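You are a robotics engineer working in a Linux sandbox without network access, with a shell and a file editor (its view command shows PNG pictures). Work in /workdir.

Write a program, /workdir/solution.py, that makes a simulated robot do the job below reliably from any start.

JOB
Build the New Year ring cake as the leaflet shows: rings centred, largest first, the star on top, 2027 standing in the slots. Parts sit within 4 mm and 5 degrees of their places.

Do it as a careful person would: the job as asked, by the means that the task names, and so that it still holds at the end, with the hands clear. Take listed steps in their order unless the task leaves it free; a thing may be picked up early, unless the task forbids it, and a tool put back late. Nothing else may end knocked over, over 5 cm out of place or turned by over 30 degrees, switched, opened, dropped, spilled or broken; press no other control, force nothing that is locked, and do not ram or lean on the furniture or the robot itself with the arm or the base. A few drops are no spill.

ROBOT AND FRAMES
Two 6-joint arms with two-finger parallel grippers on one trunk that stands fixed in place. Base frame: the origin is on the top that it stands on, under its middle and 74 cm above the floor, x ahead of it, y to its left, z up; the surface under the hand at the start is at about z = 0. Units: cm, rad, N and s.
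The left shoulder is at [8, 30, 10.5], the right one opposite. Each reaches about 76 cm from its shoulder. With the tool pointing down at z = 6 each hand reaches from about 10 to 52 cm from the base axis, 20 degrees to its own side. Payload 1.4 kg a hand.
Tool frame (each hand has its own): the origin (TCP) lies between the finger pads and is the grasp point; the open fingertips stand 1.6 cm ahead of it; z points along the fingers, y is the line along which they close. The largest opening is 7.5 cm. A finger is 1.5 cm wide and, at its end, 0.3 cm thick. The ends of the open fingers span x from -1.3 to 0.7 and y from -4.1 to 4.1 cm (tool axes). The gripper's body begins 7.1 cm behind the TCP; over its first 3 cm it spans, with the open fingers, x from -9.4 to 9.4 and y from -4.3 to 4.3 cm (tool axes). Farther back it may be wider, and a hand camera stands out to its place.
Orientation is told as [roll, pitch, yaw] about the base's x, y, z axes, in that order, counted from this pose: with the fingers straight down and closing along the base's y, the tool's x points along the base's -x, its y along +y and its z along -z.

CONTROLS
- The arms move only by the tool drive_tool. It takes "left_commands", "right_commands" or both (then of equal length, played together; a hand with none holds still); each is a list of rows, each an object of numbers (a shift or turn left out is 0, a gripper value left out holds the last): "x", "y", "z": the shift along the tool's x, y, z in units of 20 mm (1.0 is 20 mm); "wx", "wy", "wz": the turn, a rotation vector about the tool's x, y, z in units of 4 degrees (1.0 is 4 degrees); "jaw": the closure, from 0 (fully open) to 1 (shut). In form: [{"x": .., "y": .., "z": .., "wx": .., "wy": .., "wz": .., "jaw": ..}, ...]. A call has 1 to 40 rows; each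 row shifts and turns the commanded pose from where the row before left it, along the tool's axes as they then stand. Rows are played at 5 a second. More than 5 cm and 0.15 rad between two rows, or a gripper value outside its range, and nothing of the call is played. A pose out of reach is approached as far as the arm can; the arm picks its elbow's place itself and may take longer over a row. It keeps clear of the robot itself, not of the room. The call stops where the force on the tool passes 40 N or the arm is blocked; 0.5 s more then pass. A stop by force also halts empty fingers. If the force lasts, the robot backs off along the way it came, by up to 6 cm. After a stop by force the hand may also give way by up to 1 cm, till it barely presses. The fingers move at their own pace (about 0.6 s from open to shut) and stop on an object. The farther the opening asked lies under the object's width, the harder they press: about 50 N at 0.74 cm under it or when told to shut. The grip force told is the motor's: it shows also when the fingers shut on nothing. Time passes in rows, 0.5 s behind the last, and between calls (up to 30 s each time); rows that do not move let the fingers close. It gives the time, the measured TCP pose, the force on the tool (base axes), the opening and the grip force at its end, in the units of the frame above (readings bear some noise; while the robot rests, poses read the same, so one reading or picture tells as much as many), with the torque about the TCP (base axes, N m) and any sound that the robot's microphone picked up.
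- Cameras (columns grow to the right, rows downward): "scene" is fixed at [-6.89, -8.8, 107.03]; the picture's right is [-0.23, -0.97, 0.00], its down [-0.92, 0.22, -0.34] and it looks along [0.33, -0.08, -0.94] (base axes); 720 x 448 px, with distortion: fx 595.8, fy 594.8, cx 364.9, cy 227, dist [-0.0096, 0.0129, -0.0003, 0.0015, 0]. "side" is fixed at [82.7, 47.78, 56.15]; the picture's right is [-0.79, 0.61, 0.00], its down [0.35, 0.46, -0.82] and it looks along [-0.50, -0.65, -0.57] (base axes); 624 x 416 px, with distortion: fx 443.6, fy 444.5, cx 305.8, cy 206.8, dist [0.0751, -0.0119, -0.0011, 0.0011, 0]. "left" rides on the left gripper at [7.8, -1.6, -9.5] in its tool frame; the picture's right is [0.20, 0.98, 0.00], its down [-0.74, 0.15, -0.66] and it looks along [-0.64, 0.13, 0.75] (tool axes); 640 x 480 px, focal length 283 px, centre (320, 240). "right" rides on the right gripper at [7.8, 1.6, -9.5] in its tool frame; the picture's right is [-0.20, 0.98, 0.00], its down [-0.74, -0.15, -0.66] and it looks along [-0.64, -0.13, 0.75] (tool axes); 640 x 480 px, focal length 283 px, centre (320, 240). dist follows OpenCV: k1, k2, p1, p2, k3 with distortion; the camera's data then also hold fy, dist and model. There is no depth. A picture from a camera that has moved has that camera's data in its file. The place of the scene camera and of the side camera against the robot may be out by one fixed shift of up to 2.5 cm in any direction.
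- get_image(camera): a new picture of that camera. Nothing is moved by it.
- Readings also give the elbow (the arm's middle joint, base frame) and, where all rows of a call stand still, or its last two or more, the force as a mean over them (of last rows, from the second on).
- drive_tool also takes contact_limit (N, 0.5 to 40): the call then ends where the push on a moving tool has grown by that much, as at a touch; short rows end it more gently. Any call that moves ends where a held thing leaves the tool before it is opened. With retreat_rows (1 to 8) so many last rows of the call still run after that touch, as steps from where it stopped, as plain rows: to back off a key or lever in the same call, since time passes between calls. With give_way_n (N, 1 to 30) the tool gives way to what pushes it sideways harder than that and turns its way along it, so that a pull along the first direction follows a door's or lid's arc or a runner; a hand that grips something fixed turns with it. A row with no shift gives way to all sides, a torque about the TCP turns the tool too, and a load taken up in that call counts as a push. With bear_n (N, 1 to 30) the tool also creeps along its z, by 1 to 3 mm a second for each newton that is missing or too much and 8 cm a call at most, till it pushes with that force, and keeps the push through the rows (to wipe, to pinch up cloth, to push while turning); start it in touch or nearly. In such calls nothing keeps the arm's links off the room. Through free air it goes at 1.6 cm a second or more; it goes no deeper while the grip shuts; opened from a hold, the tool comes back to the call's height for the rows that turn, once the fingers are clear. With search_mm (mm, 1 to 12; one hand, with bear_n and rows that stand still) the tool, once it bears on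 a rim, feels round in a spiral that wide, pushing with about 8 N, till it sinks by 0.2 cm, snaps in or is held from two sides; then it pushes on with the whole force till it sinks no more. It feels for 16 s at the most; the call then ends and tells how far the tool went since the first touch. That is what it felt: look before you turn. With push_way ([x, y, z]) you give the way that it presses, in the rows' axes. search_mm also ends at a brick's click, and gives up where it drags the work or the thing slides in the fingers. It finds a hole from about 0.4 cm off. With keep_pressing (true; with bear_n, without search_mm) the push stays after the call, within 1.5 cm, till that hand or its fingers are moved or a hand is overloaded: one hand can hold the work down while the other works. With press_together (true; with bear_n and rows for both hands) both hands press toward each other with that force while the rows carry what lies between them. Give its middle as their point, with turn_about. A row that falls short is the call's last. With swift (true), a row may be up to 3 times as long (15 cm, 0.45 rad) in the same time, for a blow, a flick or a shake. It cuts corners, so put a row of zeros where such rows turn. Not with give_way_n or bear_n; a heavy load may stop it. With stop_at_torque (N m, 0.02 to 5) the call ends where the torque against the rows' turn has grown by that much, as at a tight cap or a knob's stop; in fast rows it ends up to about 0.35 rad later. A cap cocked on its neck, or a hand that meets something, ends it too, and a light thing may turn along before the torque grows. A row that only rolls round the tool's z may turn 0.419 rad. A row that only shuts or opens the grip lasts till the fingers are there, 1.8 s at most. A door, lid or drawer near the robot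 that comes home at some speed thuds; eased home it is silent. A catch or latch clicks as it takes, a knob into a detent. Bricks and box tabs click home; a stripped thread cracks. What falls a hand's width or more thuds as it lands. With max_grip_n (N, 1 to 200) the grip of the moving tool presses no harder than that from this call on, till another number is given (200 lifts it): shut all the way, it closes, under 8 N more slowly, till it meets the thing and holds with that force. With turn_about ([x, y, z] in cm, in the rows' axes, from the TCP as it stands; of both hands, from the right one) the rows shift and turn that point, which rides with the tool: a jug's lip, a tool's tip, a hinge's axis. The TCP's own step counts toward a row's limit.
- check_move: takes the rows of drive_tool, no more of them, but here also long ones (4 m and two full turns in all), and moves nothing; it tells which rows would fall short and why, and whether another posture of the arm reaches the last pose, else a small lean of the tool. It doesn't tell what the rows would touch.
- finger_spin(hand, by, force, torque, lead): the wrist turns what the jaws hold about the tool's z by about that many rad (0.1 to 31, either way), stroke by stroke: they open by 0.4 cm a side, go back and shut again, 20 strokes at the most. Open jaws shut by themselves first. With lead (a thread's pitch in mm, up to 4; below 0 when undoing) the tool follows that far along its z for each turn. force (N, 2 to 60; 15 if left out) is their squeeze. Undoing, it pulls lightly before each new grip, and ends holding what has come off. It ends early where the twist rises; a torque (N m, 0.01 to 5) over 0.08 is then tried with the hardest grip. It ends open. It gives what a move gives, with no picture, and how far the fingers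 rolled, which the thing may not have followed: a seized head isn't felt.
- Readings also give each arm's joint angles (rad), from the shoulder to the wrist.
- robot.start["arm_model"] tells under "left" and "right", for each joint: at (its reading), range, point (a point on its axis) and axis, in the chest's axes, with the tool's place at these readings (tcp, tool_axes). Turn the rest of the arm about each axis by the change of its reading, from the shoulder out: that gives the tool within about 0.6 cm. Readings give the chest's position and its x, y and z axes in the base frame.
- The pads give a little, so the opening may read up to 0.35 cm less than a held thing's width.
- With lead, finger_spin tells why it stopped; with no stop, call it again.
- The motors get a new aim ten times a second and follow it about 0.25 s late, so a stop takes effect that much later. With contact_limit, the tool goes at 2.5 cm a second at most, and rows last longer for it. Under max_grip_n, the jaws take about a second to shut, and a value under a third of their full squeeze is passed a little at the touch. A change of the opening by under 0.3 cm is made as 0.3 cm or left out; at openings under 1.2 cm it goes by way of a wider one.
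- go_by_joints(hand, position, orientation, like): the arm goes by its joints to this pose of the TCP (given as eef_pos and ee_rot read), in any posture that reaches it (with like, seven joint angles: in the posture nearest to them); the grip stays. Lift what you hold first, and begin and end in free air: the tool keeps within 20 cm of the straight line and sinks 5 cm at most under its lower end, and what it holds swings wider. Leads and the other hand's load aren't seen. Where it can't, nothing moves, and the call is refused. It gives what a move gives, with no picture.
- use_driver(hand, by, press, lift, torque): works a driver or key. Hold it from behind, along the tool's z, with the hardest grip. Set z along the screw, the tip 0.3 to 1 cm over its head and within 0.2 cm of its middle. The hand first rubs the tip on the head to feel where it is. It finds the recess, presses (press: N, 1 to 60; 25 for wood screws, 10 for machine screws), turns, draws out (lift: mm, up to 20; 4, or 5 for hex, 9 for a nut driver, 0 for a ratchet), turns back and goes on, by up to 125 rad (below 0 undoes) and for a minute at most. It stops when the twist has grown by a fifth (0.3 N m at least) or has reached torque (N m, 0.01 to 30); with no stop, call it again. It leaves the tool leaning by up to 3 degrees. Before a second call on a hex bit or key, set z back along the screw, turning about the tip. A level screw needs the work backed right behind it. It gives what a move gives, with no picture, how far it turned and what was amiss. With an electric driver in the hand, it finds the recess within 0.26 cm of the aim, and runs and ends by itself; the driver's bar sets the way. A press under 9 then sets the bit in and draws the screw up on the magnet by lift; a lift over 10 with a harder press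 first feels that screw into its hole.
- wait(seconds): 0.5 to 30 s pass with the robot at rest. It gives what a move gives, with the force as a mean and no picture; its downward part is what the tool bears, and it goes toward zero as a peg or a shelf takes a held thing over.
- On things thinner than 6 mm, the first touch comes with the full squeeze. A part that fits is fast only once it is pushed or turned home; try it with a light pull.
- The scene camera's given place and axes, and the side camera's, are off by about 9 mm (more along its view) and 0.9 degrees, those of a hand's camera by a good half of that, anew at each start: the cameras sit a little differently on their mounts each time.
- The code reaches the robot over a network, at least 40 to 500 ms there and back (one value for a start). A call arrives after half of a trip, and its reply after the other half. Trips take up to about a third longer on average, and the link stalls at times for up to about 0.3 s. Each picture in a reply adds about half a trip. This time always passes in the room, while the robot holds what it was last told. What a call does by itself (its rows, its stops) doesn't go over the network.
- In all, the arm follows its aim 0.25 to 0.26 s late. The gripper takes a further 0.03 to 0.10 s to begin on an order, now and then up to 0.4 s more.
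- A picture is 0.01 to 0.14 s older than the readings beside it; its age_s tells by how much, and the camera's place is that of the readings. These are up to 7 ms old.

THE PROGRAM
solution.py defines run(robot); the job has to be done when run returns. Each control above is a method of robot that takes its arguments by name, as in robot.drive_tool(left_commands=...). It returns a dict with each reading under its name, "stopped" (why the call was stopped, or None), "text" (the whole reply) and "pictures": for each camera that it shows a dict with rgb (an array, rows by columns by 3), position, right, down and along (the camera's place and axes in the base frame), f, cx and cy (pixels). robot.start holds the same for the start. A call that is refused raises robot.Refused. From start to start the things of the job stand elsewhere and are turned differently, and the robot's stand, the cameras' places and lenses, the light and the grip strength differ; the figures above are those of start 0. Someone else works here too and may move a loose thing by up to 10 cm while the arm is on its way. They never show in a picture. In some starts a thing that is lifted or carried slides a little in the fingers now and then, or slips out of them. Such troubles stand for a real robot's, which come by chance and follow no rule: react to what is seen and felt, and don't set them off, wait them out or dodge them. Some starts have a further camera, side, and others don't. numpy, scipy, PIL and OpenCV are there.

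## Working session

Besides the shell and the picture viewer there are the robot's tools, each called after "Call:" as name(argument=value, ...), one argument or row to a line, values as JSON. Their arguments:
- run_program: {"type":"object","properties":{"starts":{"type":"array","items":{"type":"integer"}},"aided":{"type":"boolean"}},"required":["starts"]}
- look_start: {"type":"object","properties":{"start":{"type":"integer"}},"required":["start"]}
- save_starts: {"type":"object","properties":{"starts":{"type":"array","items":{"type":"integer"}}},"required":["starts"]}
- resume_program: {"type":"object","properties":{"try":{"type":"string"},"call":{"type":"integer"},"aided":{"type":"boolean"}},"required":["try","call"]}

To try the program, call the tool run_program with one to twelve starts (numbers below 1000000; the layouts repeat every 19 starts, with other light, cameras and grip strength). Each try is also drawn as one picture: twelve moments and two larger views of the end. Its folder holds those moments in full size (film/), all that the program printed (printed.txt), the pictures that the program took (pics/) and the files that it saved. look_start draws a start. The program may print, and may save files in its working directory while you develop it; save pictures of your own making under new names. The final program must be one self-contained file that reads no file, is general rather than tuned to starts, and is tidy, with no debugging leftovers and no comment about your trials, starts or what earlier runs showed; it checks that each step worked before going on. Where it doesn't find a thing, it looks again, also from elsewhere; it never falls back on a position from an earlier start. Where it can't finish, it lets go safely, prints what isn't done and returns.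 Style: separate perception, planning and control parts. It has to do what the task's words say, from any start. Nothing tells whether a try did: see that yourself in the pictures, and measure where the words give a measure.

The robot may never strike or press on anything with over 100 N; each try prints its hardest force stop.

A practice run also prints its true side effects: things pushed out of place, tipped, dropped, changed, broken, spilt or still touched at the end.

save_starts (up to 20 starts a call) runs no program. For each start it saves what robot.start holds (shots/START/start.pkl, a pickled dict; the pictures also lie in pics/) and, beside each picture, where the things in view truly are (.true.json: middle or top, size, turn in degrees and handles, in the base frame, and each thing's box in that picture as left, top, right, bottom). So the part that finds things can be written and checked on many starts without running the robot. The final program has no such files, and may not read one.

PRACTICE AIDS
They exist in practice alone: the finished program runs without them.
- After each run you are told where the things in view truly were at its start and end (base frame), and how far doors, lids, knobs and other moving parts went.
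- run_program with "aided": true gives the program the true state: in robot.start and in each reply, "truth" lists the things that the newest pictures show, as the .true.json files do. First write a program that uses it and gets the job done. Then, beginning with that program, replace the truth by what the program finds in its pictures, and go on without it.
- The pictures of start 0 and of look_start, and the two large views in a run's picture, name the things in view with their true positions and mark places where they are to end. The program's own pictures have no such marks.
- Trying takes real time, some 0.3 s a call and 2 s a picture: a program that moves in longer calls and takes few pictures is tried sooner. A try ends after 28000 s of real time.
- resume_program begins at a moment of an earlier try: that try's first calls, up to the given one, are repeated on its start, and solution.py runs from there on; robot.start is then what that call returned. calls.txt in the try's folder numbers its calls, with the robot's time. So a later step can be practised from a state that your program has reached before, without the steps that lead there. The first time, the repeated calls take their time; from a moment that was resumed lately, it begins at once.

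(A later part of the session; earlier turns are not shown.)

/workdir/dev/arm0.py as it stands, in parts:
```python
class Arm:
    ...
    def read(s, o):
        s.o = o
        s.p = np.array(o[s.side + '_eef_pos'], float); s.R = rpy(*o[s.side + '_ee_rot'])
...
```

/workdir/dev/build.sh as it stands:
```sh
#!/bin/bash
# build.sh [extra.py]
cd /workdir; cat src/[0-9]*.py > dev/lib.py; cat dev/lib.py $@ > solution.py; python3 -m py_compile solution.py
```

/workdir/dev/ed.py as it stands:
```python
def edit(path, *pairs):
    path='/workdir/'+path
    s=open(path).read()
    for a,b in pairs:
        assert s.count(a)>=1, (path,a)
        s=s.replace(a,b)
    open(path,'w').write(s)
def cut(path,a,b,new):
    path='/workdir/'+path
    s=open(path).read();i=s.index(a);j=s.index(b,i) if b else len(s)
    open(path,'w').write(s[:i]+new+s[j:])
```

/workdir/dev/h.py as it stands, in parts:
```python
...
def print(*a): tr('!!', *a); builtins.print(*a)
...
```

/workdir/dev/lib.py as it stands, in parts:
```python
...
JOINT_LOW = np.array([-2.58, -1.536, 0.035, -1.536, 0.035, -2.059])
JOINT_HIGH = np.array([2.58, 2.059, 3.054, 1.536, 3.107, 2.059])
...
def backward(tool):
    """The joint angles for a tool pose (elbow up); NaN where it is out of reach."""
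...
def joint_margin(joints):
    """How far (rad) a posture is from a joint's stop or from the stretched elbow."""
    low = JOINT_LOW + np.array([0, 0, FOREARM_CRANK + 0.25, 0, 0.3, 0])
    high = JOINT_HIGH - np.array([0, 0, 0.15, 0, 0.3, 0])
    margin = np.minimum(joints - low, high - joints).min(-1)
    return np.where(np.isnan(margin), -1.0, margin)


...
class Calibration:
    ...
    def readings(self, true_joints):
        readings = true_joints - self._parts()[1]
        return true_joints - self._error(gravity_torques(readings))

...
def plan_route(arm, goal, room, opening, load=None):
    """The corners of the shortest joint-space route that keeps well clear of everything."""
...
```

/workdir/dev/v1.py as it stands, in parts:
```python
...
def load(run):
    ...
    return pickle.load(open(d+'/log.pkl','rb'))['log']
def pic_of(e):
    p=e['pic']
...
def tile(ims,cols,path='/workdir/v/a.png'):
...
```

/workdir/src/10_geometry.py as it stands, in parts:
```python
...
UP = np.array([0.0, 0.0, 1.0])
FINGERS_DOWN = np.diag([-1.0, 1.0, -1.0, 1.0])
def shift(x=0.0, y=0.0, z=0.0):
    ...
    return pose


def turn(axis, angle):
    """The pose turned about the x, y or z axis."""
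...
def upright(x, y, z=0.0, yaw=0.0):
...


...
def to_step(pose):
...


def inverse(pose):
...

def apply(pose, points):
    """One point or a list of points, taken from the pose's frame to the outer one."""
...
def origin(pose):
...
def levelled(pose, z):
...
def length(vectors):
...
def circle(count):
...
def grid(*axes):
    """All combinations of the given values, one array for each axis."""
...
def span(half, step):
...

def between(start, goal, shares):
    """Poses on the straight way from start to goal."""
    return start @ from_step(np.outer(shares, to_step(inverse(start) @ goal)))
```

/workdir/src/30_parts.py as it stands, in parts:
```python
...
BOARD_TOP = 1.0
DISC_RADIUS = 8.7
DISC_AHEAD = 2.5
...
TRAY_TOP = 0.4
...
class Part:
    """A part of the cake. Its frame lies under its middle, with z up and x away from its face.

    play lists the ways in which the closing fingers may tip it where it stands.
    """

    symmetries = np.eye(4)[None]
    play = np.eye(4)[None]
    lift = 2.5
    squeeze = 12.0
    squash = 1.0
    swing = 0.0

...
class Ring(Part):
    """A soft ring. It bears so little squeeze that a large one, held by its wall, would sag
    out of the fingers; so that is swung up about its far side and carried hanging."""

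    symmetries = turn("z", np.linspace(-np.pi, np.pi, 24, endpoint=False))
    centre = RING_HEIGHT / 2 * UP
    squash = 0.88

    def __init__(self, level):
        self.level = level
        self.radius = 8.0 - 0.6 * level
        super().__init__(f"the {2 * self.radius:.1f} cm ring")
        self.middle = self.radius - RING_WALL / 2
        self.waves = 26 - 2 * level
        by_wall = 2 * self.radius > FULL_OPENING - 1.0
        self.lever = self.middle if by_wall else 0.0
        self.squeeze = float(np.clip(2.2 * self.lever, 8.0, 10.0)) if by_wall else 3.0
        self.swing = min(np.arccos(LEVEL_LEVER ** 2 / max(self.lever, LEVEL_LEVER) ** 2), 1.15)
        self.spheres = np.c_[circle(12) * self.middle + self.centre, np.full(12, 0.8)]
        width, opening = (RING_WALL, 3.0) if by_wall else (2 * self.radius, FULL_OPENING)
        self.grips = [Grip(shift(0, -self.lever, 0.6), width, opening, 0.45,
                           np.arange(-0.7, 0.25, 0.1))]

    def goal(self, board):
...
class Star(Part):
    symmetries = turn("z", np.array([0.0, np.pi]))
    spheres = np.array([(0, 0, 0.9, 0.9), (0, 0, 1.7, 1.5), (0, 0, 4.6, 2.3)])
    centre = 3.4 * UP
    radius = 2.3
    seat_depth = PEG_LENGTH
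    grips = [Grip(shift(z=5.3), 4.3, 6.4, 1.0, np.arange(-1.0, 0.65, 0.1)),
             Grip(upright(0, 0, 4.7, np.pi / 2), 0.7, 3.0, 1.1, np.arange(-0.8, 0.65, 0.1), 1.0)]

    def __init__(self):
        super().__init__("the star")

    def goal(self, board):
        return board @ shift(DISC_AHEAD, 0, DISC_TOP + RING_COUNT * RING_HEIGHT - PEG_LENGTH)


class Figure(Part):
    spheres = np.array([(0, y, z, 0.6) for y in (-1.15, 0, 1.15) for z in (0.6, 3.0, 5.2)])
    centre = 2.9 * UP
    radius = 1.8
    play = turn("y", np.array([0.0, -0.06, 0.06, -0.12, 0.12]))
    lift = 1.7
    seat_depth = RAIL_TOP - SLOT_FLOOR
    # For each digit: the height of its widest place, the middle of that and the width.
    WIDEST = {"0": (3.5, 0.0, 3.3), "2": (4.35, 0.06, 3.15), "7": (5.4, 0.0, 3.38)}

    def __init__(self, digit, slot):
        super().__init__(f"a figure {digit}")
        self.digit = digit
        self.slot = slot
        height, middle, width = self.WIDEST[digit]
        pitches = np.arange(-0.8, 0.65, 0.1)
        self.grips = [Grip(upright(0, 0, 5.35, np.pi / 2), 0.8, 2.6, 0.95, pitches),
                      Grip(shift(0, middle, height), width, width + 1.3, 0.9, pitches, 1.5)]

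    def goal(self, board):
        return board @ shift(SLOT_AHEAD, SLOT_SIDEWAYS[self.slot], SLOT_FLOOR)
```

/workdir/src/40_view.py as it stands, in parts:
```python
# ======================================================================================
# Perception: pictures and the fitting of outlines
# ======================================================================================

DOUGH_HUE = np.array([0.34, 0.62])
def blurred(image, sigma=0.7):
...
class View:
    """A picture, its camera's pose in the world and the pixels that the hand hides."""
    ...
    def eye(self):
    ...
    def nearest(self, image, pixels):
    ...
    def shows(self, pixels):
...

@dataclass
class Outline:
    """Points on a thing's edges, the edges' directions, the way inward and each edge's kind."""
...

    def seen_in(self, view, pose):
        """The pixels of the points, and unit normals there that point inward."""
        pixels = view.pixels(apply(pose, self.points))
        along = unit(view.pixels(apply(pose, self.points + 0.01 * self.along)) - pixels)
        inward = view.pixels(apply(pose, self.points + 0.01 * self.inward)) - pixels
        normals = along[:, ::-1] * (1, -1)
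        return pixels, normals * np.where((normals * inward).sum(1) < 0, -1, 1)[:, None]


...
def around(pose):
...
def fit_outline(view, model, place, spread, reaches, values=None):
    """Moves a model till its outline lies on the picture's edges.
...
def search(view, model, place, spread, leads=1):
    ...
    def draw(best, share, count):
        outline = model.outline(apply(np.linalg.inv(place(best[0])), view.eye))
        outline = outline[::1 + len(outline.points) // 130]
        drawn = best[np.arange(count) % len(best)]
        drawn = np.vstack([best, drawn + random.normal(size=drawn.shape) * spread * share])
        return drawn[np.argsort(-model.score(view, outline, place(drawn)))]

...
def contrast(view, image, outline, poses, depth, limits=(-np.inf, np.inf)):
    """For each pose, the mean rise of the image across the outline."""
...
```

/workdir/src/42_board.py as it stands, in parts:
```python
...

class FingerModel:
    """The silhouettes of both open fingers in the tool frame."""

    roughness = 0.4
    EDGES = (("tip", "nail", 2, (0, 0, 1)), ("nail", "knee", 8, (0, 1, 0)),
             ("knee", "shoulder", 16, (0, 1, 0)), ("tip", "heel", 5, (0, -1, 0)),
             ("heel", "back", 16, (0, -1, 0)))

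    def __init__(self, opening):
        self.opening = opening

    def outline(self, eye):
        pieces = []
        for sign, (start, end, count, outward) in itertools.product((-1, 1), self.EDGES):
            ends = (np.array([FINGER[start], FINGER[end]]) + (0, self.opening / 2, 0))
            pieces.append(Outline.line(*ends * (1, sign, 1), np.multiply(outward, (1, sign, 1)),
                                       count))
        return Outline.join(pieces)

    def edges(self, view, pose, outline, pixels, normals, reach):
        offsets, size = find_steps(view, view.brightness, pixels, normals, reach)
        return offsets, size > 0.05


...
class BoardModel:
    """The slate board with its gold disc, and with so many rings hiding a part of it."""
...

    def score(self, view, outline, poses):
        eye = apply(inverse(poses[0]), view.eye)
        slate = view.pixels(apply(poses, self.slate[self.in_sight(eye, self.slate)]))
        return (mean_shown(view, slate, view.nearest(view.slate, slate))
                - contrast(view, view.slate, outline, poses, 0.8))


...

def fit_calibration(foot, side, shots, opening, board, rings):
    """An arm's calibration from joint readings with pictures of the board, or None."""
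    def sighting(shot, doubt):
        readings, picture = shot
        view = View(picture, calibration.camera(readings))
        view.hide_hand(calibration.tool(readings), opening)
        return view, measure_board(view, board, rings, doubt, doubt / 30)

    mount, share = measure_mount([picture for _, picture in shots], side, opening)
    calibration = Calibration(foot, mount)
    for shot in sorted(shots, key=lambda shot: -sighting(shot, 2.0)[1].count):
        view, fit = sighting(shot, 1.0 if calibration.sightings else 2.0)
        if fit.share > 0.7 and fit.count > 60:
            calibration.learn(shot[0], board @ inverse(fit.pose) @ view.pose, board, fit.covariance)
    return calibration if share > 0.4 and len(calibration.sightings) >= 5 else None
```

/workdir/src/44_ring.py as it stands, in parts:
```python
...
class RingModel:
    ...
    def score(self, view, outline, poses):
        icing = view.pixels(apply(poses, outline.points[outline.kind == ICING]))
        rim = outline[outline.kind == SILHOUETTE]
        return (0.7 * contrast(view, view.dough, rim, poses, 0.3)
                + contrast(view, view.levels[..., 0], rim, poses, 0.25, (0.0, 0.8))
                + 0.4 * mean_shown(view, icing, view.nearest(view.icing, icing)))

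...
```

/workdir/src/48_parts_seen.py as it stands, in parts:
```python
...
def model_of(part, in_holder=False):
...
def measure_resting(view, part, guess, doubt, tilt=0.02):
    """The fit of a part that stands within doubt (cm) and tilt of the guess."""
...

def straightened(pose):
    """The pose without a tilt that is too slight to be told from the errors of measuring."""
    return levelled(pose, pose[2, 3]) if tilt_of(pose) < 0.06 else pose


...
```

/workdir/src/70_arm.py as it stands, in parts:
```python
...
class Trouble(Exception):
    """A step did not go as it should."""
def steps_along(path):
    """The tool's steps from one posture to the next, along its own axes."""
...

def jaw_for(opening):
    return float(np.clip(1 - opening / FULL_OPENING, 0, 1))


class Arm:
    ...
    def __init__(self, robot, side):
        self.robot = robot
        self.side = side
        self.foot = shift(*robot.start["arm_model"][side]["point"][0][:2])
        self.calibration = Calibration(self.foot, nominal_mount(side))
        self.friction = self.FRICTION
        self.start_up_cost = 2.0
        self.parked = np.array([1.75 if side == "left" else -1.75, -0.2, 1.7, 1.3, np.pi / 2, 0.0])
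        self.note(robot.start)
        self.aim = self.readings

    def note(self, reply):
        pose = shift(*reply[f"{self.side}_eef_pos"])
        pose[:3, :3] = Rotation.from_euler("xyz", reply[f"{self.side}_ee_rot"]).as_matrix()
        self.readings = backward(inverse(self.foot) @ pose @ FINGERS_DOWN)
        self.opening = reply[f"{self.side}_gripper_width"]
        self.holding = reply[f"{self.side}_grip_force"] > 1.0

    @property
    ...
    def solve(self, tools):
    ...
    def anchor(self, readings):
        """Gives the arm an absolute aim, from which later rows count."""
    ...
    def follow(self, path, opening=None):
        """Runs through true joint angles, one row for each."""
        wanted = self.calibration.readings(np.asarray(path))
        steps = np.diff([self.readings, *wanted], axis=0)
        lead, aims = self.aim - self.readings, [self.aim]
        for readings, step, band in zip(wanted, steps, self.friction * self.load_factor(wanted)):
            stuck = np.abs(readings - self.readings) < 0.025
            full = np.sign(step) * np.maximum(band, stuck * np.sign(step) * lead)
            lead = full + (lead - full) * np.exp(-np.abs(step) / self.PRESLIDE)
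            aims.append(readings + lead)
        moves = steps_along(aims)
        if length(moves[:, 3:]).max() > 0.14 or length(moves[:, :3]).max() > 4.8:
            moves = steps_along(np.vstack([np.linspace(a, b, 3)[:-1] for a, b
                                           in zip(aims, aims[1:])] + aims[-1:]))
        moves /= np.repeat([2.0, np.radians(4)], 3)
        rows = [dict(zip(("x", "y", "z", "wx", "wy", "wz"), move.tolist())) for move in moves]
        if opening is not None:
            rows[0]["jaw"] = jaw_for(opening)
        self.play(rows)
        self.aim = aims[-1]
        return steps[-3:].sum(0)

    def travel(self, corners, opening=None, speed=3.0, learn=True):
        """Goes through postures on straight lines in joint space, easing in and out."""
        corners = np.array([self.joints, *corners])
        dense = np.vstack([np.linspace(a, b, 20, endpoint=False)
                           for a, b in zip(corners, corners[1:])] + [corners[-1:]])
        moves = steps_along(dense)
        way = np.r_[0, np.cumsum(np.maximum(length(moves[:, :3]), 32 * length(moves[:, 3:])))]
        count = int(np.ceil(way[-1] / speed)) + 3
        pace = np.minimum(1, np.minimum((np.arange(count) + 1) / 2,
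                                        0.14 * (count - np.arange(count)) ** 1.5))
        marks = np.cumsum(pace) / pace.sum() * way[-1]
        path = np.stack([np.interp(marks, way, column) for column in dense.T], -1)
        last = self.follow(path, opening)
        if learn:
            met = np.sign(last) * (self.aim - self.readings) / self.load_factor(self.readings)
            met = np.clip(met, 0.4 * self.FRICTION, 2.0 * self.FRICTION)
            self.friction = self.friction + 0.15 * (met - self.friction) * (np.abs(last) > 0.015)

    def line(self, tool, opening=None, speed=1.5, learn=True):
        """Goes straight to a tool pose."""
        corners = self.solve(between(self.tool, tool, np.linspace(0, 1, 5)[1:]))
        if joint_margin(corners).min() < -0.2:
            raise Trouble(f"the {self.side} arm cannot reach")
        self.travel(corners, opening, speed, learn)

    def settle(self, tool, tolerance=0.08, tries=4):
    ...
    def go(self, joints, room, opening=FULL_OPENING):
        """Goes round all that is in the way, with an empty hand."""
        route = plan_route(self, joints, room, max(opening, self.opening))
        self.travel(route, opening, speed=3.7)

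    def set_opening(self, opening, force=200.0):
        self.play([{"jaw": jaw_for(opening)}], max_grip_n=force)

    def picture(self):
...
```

```bash
cd /workdir/dev; cat > /tmp/e.py <<'E'
import sys; sys.path.insert(0,'/workdir/dev')
from ed import *
edit('src/10_geometry.py',('''def between(start''','''def spots_about(middle, radius, step):
    offsets = np.stack(grid(span(radius, step), span(radius, step), (0.0,)), -1)
    return middle + offsets[length(offsets) <= radius]


def between(start'''))
edit('src/30_parts.py',
('''    play lists the ways in which the closing fingers may tip it where it stands.
''','''    play lists the ways in which the closing fingers may tip it where it stands, and
    stances those in which it may be found on a level surface.
'''),
('''        self.spheres = np.c_[circle(12) * self.middle + self.centre, np.full(12, 0.8)]
''','''        self.spheres = np.c_[circle(12) * self.middle + self.centre, np.full(12, 0.8)]
        self.stances = np.concatenate([np.eye(4)[None]] + [
            headings(8, shift(z=self.radius * np.sin(tilt)) @ turn("x", tilt))
            for tilt in (0.25, 0.55)])
'''),
('''@dataclass
class Grip:''','''def headings(count, *poses):
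    """The poses, each turned to so many directions."""
    turns = turn("z", np.linspace(-np.pi, np.pi, count, endpoint=False))
    return np.concatenate([turns @ pose for pose in poses])


@dataclass
class Grip:'''),
('''symmetries = turn("z", np.linspace(-np.pi, np.pi, 24, endpoint=False))''','''symmetries = headings(24, np.eye(4))'''),
('''    symmetries = turn("z", np.array([0.0, np.pi]))
''','''    symmetries = headings(2, np.eye(4))
    stances = headings(20, np.eye(4), *(shift(z=1.5) @ turn("y", 1.7) @ upright(0, 0, -3.0, roll)
                                        for roll in np.arange(4) * np.pi / 4))
'''),
('''    centre = 2.9 * UP
''','''    stances = headings(24, np.eye(4), *(shift(z=0.4) @ turn("y", tilt) @ shift(z=-2.9)
                                        for tilt in (np.pi / 2, -np.pi / 2)))
    centre = 2.9 * UP
'''),
('''        self.squeeze = float(np.clip(2.2 * self.lever, 8.0, 10.0)) if by_wall else 3.0''','''        self.squeeze = 7.5 if by_wall else 3.5'''),
)
edit('src/42_board.py',('''def fit_calibration(''','''def find_board(view):
    """The board's pose as a fixed camera has it, or None."""
    model, spots = BoardModel(), spots_about(WORKPLACE, REACH, 1.0)
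    radial = circle(24)
    disc = Outline(radial * DISC_RADIUS + BOARD_TOP * UP, np.cross(UP, radial), -radial)
    poses = shift(*spots.T)
    scores = (contrast(view, view.golden, disc, poses, 1.0, (-0.5, 0.5))
              - contrast(view, view.slate, disc, poses, 1.0))
    poses = poses[scores.argmax()] @ headings(90, shift(-DISC_AHEAD))
    board = poses[model.score(view, model.outline(100 * UP), poses).argmax()]
    fit = fit_outline(view, model, around(board), [2.0, 2.0, 3.0, 0.015, 0.015, 0.1],
                      (8, 6, 4, 3, 2, 2))
    return fit.pose if fit.sound else None


def fit_calibration('''),
('''class FingerModel:''','''WORKPLACE = np.array([30.0, 0.0, 0.0])
REACH = 85.0


class FingerModel:'''),
('''# ======================================================================================


WORKPLACE''','''# ======================================================================================

WORKPLACE'''))
edit('src/46_solid.py',('''    def score(self, view, outline, poses):
        return sum(chosen.mean() * contrast(view, image, outline[chosen], poses, 0.18, (-0.5, 0.5))''','''    def score(self, view, outline, poses, depth=0.18):
        return sum(chosen.mean() * contrast(view, image, outline[chosen], poses, depth, (-0.5, 0.5))'''))
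edit('src/44_ring.py',('''    def score(self, view, outline, poses):''','''    def score(self, view, outline, poses, depth=0.25):'''),
('''contrast(view, view.dough, rim, poses, 0.3)''','''contrast(view, view.dough, rim, poses, depth + 0.05)'''),
('''rim, poses, 0.25, (0.0, 0.8))''','''rim, poses, depth, (0.0, 0.8))'''))
edit('src/40_view.py',('''        outline = outline[::1 + len(outline.points) // 130]
''','''        outline = outline.thinned(130)
'''),('''    def seen_in(self''','''    def thinned(self, count):
        return self[np.linspace(0, len(self.points) - 1, min(count, len(self.points))).astype(int)]

    def seen_in(self'''))
edit('src/48_parts_seen.py',('''def straightened(''','''def fixed_view(picture, correction=np.eye(4)):
    pose = shift(*picture["position"])
    pose[:3, :3] = Rotation.from_matrix(
        np.transpose([picture[axis] for axis in ("right", "down", "along")])).as_matrix()
    return View(picture, correction @ pose)


def likely_poses(view, part, stances, spots):
    """For each stance, the score and the pose at the spot where it fits best; best first."""
    model, leads = model_of(part), []
    for stance in stances:
        outline = model.outline(apply(inverse(stance), view.eye - spots.mean(0)))
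        poses = shift(*spots.T) @ stance
        scores = model.score(view, outline.thinned(30), poses, 0.35)
        poses = poses[np.argsort(-scores)[:100]]
        scores = model.score(view, outline.thinned(150), poses, 0.3)
        leads.append((scores.max(), poses[scores.argmax()]))
    return sorted(leads, key=lambda lead: -lead[0])


def spot_ring(view, ring, spots):
    """Where a fixed camera has a ring that lies level, with the score of that."""
    model = model_of(ring)
    _, pose = likely_poses(view, ring, ring.stances[:1], spots)[0]
    poses = shift(*spots_about(origin(pose), 0.8, 0.1).T)
    scores = model.score(view, model.outline(view.eye - origin(pose)), poses)
    return scores.max(), poses[scores.argmax()]


def spot_solids(view, spots):
    """For each spot, how much it stands out from all about it as pale or as chocolate."""
    def standing_out(image, height):
        places = spots + height * UP
        pixels = view.pixels(places)
        about = view.nearest(image, view.pixels(places[:, None] + 2.7 * circle(16)))
        middle = view.nearest(blurred(image, 1.2), pixels)
        return (middle - about.mean(1) - 1.5 * about.std(1)) * view.shows(pixels)

    return np.maximum(standing_out(view.blue, 4.0), standing_out(view.cocoa, 1.0))


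def recognise(view, parts, spots):
    """Of these parts, the one that fits best at one of the spots, with its fit."""
    fits = [(part, measure_resting(view, part, pose, 0.4, 0.1)) for part in parts
            for _, pose in likely_poses(view, part, part.stances, spots)[:3]]
    return max(fits, key=lambda pair: pair[1].share ** 3 * pair[1].count)


def straightened('''))
edit('src/70_arm.py',
('''np.array([1.75 if side == "left" else -1.75, -0.2, 1.7, 1.3, np.pi / 2, 0.0])''','''np.array([2.15 if side == "left" else -2.15, 0.2, 1.3, 1.4, np.pi / 2, 0.0])'''),
('''        self.note(robot.start)
''','''        self.holding = False
        self.note(robot.start)
'''),
('''        self.readings = backward(inverse(self.foot) @ pose @ FINGERS_DOWN)
''','''        self.readings = backward(inverse(self.foot) @ pose @ FINGERS_DOWN)
        if np.isnan(self.readings).any():
            self.readings = np.delete(reply[f"{self.side}_joint angles"], 2)
'''),
('''        self.holding = reply[f"{self.side}_grip_force"] > 1.0
''','''        self.grip_force = reply[f"{self.side}_grip_force"]
        if "left the tool" in (reply["stopped"] or ""):
            self.holding = False
'''),
('''        wanted = self.calibration.readings(np.asarray(path))
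''','''        if np.isnan(path).any():
            raise Trouble(f"the {self.side} arm cannot reach")
        wanted = self.calibration.readings(np.asarray(path))
'''),
('''            aims.append(readings + lead)
        moves = steps_along(aims)
        if length(moves[:, 3:]).max() > 0.14 or length(moves[:, :3]).max() > 4.8:
            moves = steps_along(np.vstack([np.linspace(a, b, 3)[:-1] for a, b
                                           in zip(aims, aims[1:])] + aims[-1:]))
        moves /= np.repeat([2.0, np.radians(4)], 3)
''','''            aims.append(np.clip(readings + lead, JOINT_LOW, JOINT_HIGH))
        counts = 1 + (extent(steps_along(aims)) / 4.4).astype(int)
        moves = steps_along(np.vstack([aims[0]] + [np.linspace(a, b, count + 1)[1:] for a, b, count
                                                   in zip(aims, aims[1:], counts)]))
        moves /= np.repeat([2.0, np.radians(4)], 3)
'''),
('''        moves = steps_along(dense)
        way = np.r_[0, np.cumsum(np.maximum(length(moves[:, :3]), 32 * length(moves[:, 3:])))]
''','''        way = np.r_[0, np.cumsum(extent(steps_along(dense)))]
'''),
('''def jaw_for(''','''def extent(steps):
    """The size of each step in cm, with a turn counted as a shift that takes as long."""
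    return np.maximum(length(steps[:, :3]), 32 * length(steps[:, 3:]))


def jaw_for('''),
('''        corners = np.array([self.joints, *corners])
''','''        corners = np.array([self.joints, *corners])
        if joint_margin(corners[1:]).min() < -0.2:
            raise Trouble(f"the {self.side} arm cannot reach")
'''),
('''        corners = self.solve(between(self.tool, tool, np.linspace(0, 1, 5)[1:]))
        if joint_margin(corners).min() < -0.2:
            raise Trouble(f"the {self.side} arm cannot reach")
        self.travel(corners, opening, speed, learn)
''','''        corners = self.solve(between(self.tool, tool, np.linspace(0, 1, 5)[1:]))
        self.travel(corners, opening, speed, learn)
'''),
('''        route = plan_route(self, joints, room, max(opening, self.opening))
        self.travel(route, opening, speed=3.7)
''','''        route = plan_route(self, joints, room, max(opening, self.opening))
        self.travel(route, opening, speed=3.7)
        if np.abs(self.aim - self.readings).max() > 0.035:
            self.anchor(self.calibration.readings(joints))
'''),
)
E
python3 /tmp/e.py; ./build.sh; cat > w4.py <<'E'
from v1 import *
import json,time
def cases():
    for d in sorted(glob.glob('/workdir/runs/02[4-9]*')):
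        try: L=pickle.load(open(d+'/log.pkl','rb'))['log']
        except Exception: continue
        S=[e for e in L if e['tag']=='scene']
        yield d[-10:],pic_of(S[0]),list(S[0]['truth'].values())
    for s in range(19):
        st=pickle.load(open(f'/workdir/shots/{s}/start.pkl','rb'))
        T=json.load(open(f'/workdir/shots/{s}/pics/000_scene.true.json'))['things']
        yield s,st['pictures']['scene'],T
rings=[Ring(i) for i in range(10)]
for n,p,T in cases():
    if n in('025_start3','026_start1','027_start1','027_start3','027_start9','028_start2'): continue
    t0=time.time();v=fixed_view(p);b=find_board(v)
    if b is None: print(n,'no board');continue
    B=[t for t in T if 'board' in t['name']][0];tb=upright(*B['centre'][:2],0,np.radians(B['yaw']+90))
    board=levelled(b,0);v=fixed_view(p,board@inverse(b));W=board@inverse(tb)
    sp=spots_about(origin(board)+TRAY_TOP*UP,60,.55);o=[]
    for r in rings:
        s,pose=spot_ring(v,r,sp);t=[t for t in T if 'ring' in t['name'] and abs(max(t['size'])-2*r.radius)<.2][0]
        o.append('%.1f/%.1f'%(s,length((origin(pose)-apply(W,t['centre']))[:2])))
    sp=spots_about(origin(board),45,.4);sc=spot_solids(v,sp);C=apply(W,[t['centre'] for t in T if 'chocolate' in t['name']]);h=[]
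    for k in range(7):
        i=sc.argmax();d=length((C-sp[i])[:,:2]).min();h.append('%.2f%s'%(sc[i],'' if d<2 else 'x'));sc[length(sp-sp[i])<3.5]=-9
    print(n,to_step(inverse(tb)@b)[[0,1,2,5]],*o,'|',*h,'%.0fs'%(time.time()-t0))
E
python3 w4.py
```

```text
024_start0 [ 0.36  1.34 -0.98 -0.01] 0.6/0.2 0.5/0.3 0.5/0.1 0.4/0.3 0.5/0.2 0.5/0.1 0.6/0.2 0.5/0.3 0.6/0.1 0.7/0.3 | 0.73 0.57 0.57 0.57 0.54 0.45x 0.35x 6s
025_start1 [-0.41  0.22 -2.2  -0.  ] 0.6/0.2 0.5/0.2 0.5/0.1 0.5/0.2 0.5/0.2 0.5/0.1 0.7/0.3 0.6/0.2 0.8/0.1 0.8/0.2 | 0.74 0.72 0.72 0.66 0.55 0.34x 0.34x 5s
025_start6 [ 1.64  0.47 -1.46 -0.  ] 0.5/0.2 0.5/0.3 0.5/0.1 0.5/0.1 0.5/0.2 0.5/0.1 0.6/0.1 0.5/0.3 0.6/0.0 0.7/0.3 | 0.80 0.58 0.56 0.49 0.41x 0.40 0.35x 5s
026_start2 [-0.84  0.46  0.56 -0.01] 0.6/0.3 0.5/0.5 0.5/0.2 0.5/0.3 0.5/0.4 0.6/0.4 0.7/0.3 0.6/0.5 0.7/0.1 0.7/0.3 | 0.74 0.70 0.69 0.61 0.46 0.33x 0.26x 5s
026_start7 [ 0.99 -0.42 -0.43  0.01] 0.5/0.4 0.4/0.2 0.4/0.2 0.4/0.2 0.5/0.2 0.5/0.3 0.6/0.4 0.5/0.3 0.6/0.2 0.6/0.1 | 0.74 0.71 0.67 0.60 0.43 0.29x 0.25x 6s
026_start9 [ 0.38 -0.65 -0.54  0.01] 0.6/0.2 0.5/0.1 0.5/0.2 0.5/0.2 0.5/0.1 0.5/0.4 0.6/0.3 0.6/0.1 0.6/0.2 0.7/0.1 | 0.69 0.63 0.60 0.56 0.36x 0.28x 0.26x 5s
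0 [ 0.46  1.33 -1.19 -0.01] 0.6/0.1 0.5/0.3 0.5/0.1 0.4/0.3 0.5/0.3 0.5/0.0 0.6/0.2 0.5/0.3 0.6/0.2 0.7/0.4 | 1.05x 0.80 0.66 0.59 0.56 0.39x 0.35 5s
1 [-0.29  0.22 -2.5  -0.  ] 0.6/0.1 0.5/0.3 0.5/0.2 0.4/58.8 0.5/0.1 0.5/0.0 0.7/0.1 0.6/0.2 0.8/0.1 0.6/23.7 | 0.78 0.76 0.70 0.65 0.52x 0.31x 0.22x 5s
2 [-0.84  0.47  0.57 -0.01] 0.4/0.4 0.4/79.0 0.3/0.1 0.5/0.4 0.5/0.4 0.5/0.3 0.4/82.1 0.4/63.7 0.5/0.2 0.8/0.3 | 0.73 0.70 0.68 0.63x 0.61 0.60x 0.46 5s
3 no board
4 [ 1.2  -1.85  0.12  0.  ] 0.5/0.2 0.4/0.2 0.4/0.0 0.3/24.5 0.4/0.1 0.4/0.1 0.5/0.2 0.5/0.4 0.6/0.1 0.6/0.3 | 0.76x 0.70 0.68 0.68 0.67 0.35x 0.26x 4s
5 no board
6 [ 1.6   0.51 -1.35 -0.  ] 0.5/0.2 0.5/0.3 0.5/0.0 0.4/0.2 0.3/65.7 0.5/0.2 0.6/0.2 0.5/0.3 0.6/0.1 0.7/0.3 | 0.76 0.58 0.57 0.54 0.47 0.41x 0.30x 5s
7 [ 0.99 -0.43 -0.33  0.01] 0.5/0.3 0.4/0.0 0.4/0.1 0.3/58.1 0.4/0.1 0.5/0.2 0.6/0.3 0.5/0.2 0.6/0.2 0.4/0.1 | 0.76 0.74 0.64 0.42 0.33 0.31x 0.26x 5s
8 no board
9 [ 0.4  -0.65 -0.56  0.01] 0.6/0.1 0.5/0.2 0.5/0.1 0.4/0.2 0.5/0.0 0.5/0.2 0.6/0.3 0.6/0.3 0.6/0.2 0.8/0.1 | 0.70 0.70 0.70 0.58 0.46x 0.40x 0.33x 5s
10 [ 0.49 -1.48 -0.81 -0.  ] 0.6/0.1 0.5/0.4 0.5/0.1 0.4/0.2 0.3/16.6 0.6/0.1 0.7/0.1 0.6/0.3 0.7/0.0 0.6/0.2 | 0.83 0.76 0.71 0.67 0.63 0.20x 0.20x 5s
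11 [ 0.96  0.05 -0.39 -0.  ] 0.3/76.9 0.4/0.3 0.5/0.2 0.6/0.2 0.4/17.0 0.4/14.4 0.4/25.6 0.5/0.3 0.7/0.2 0.8/0.1 | 0.76x 0.76 0.66 0.65 0.64 0.57 0.45x 5s
12 [0.9  0.49 0.4  0.03] 0.6/0.2 0.3/76.2 0.5/0.2 0.4/0.2 0.4/67.5 0.6/0.3 0.6/0.2 0.4/0.5 0.6/0.3 0.6/0.3 | 0.79 0.62 0.59 0.52 0.46x 0.43 0.33x 5s
13 [-1.52 -0.89  0.28 -0.01] 0.5/0.0 0.5/0.3 0.5/0.1 0.4/58.8 0.5/0.2 0.5/0.2 0.7/0.1 0.6/0.3 0.8/0.1 0.7/0.2 | 0.82 0.75 0.72x 0.69 0.59 0.40 0.32x 5s
14 [-1.21 -2.4  -0.52 -0.01] 0.6/0.2 0.5/0.3 0.6/0.0 0.5/0.3 0.4/17.7 0.6/0.1 0.7/0.2 0.6/0.2 0.7/0.1 0.8/0.4 | 0.76 0.73 0.72 0.67 0.53 0.32x 0.27x 5s
15 no board
16 no board
17 no board
18 [ 1.31 -1.12 -0.92 -0.02] 0.5/0.3 0.5/0.4 0.5/0.3 0.3/60.4 0.5/0.1 0.5/0.4 0.6/0.3 0.5/0.2 0.6/0.3 0.7/0.4 | 0.89x 0.75 0.58x 0.54 0.45 0.44 0.42x 5s
```

```bash
cd /workdir/dev; cat > /tmp/e.py <<'E'
import sys; sys.path.insert(0,'/workdir/dev')
from ed import *
cut('src/48_parts_seen.py','def spot_ring','def spot_solids','''def spot_ring(view, ring, spots):
    """For each spot, on what share of its round a level ring of this size stands out there."""
    def standing_out(places, count):
        inner, crest, outer = (
            view.nearest(view.dough, view.pixels(places[:, None] + ring.centre + circle(count) * radius))
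            for radius in (ring.radius - 2.1, ring.middle - 0.1, ring.radius + 0.6))
        return np.clip((crest - np.maximum(inner, outer)) / 0.4, 0, 1).mean(1)

    scores = standing_out(spots, 10)
    best = np.argsort(-scores)[:300]
    return np.bincount(best, standing_out(spots[best], 60), len(spots))


''')
E
python3 /tmp/e.py; ./build.sh; python3 - <<'E'
s=open('w4.py').read()
s=s.replace("s,pose=spot_ring(v,r,sp);","sc=spot_ring(v,r,sp);s=sc.max();pose=shift(*sp[sc.argmax()]);s2=sc[length(sp-origin(pose))>2].max();")
s=s.replace("'%.1f/%.1f'%(s,","'%.0f,%.0f/%.1f'%(100*s,100*s2,").replace("60,.55)","60,.35)").replace(",*h,",",").replace("to_step(inverse(tb)@b)[[0,1,2,5]],","")
s=s.replace("if b is None: print(n,'no board');continue","""if b is None:
        B=[t for t in T if 'board' in t['name']][0];x,y=v.pixels(np.array([B['centre']]))[0].astype(int);IM.append(v.rgb[max(y-100,0):y+100,x-100:x+100,::-1].astype('u1'));tile(IM,6);continue""").replace("rings=[","IM=[];rings=[")
open('w4.py','w').write(s)
E
python3 w4.py
```

```text
024_start0 100,44/0.3 100,62/0.0 100,55/0.1 77,62/0.2 97,61/0.5 100,74/0.2 100,61/0.5 100,58/0.0 100,59/0.1 100,60/0.2 | 4s
025_start1 100,42/0.2 97,71/0.1 99,60/0.3 99,62/0.2 99,60/0.1 100,57/0.2 100,63/0.2 98,59/0.1 100,59/0.3 100,59/0.2 | 4s
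025_start6 100,45/0.2 99,72/0.2 100,55/0.1 100,67/0.3 100,57/0.1 100,58/0.4 100,59/0.2 99,63/0.2 100,58/0.4 100,60/0.2 | 4s
026_start2 100,44/0.4 100,67/0.2 100,53/0.5 100,67/0.3 100,55/0.4 100,59/0.5 100,76/0.4 99,60/0.2 100,56/0.2 100,60/0.3 | 4s
026_start7 100,45/0.3 100,67/0.3 100,53/0.4 100,59/0.4 99,58/0.2 100,56/0.2 100,60/0.3 100,59/0.3 100,56/0.4 100,59/0.1 | 4s
026_start9 100,44/0.3 99,68/0.3 100,54/0.3 100,60/0.2 100,56/0.4 100,58/0.1 100,57/0.3 100,57/0.3 100,57/0.1 100,59/0.2 | 3s
0 100,44/0.3 100,56/0.1 100,59/0.1 71,62/0.3 100,60/0.2 100,62/0.2 100,58/0.3 100,57/0.1 100,60/0.1 100,60/0.3 | 4s
1 100,42/0.2 97,62/0.3 100,56/0.2 60,60/62.1 100,57/0.1 100,58/0.2 100,60/0.2 96,57/0.1 100,59/0.2 85,59/0.3 | 4s
2 52,40/0.2 52,52/78.8 54,49/0.5 100,52/0.3 100,55/0.4 89,55/0.4 74,53/19.1 51,47/79.3 72,56/0.5 100,58/0.3 | 3s
4 100,43/0.4 99,63/0.3 100,52/0.2 64,58/0.2 99,55/0.1 100,56/0.3 100,55/0.4 97,57/0.3 99,54/0.2 99,58/0.3 | 3s
6 100,45/0.2 100,77/0.2 100,55/0.4 100,65/0.3 58,56/20.7 100,60/0.4 100,62/0.2 100,69/0.2 100,57/0.4 100,60/0.2 | 3s
7 100,45/0.2 100,64/0.2 100,54/0.3 60,57/58.3 100,58/0.2 100,56/0.2 100,57/0.3 100,58/0.2 100,56/0.3 59,55/43.3 | 3s
9 100,44/0.3 100,66/0.3 100,54/0.3 70,60/0.4 100,58/0.1 100,57/0.4 100,57/0.3 100,58/0.2 100,57/0.1 100,59/0.1 | 3s
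10 100,46/0.2 99,66/0.2 100,55/0.1 73,72/48.7 57,56/17.2 100,59/0.1 100,58/0.2 100,57/0.2 100,58/0.1 67,66/48.7 | 3s
11 43,36/77.0 59,46/0.3 76,51/0.2 100,53/0.3 66,59/0.5 60,56/78.2 53,53/59.1 72,43/0.3 100,64/0.2 100,61/0.3 | 3s
12 100,44/0.3 69,60/75.5 100,55/0.2 62,62/59.4 51,51/17.3 100,59/0.4 100,68/0.3 89,62/0.5 100,70/0.2 99,60/0.1 | 3s
13 100,47/0.3 100,67/0.2 100,53/0.2 66,62/0.2 100,58/0.2 100,60/0.2 100,57/0.3 100,57/0.2 100,56/0.2 100,57/0.2 | 4s
14 100,41/0.4 85,69/0.2 100,54/0.2 82,65/0.4 57,57/21.0 100,58/0.1 100,57/0.4 97,58/0.2 100,57/0.2 100,61/0.1 | 3s
18 100,46/0.2 100,58/0.2 100,54/0.2 62,60/0.4 100,59/0.3 100,59/0.1 100,56/0.3 100,55/0.1 100,57/0.4 100,59/0.1 | 3s
```

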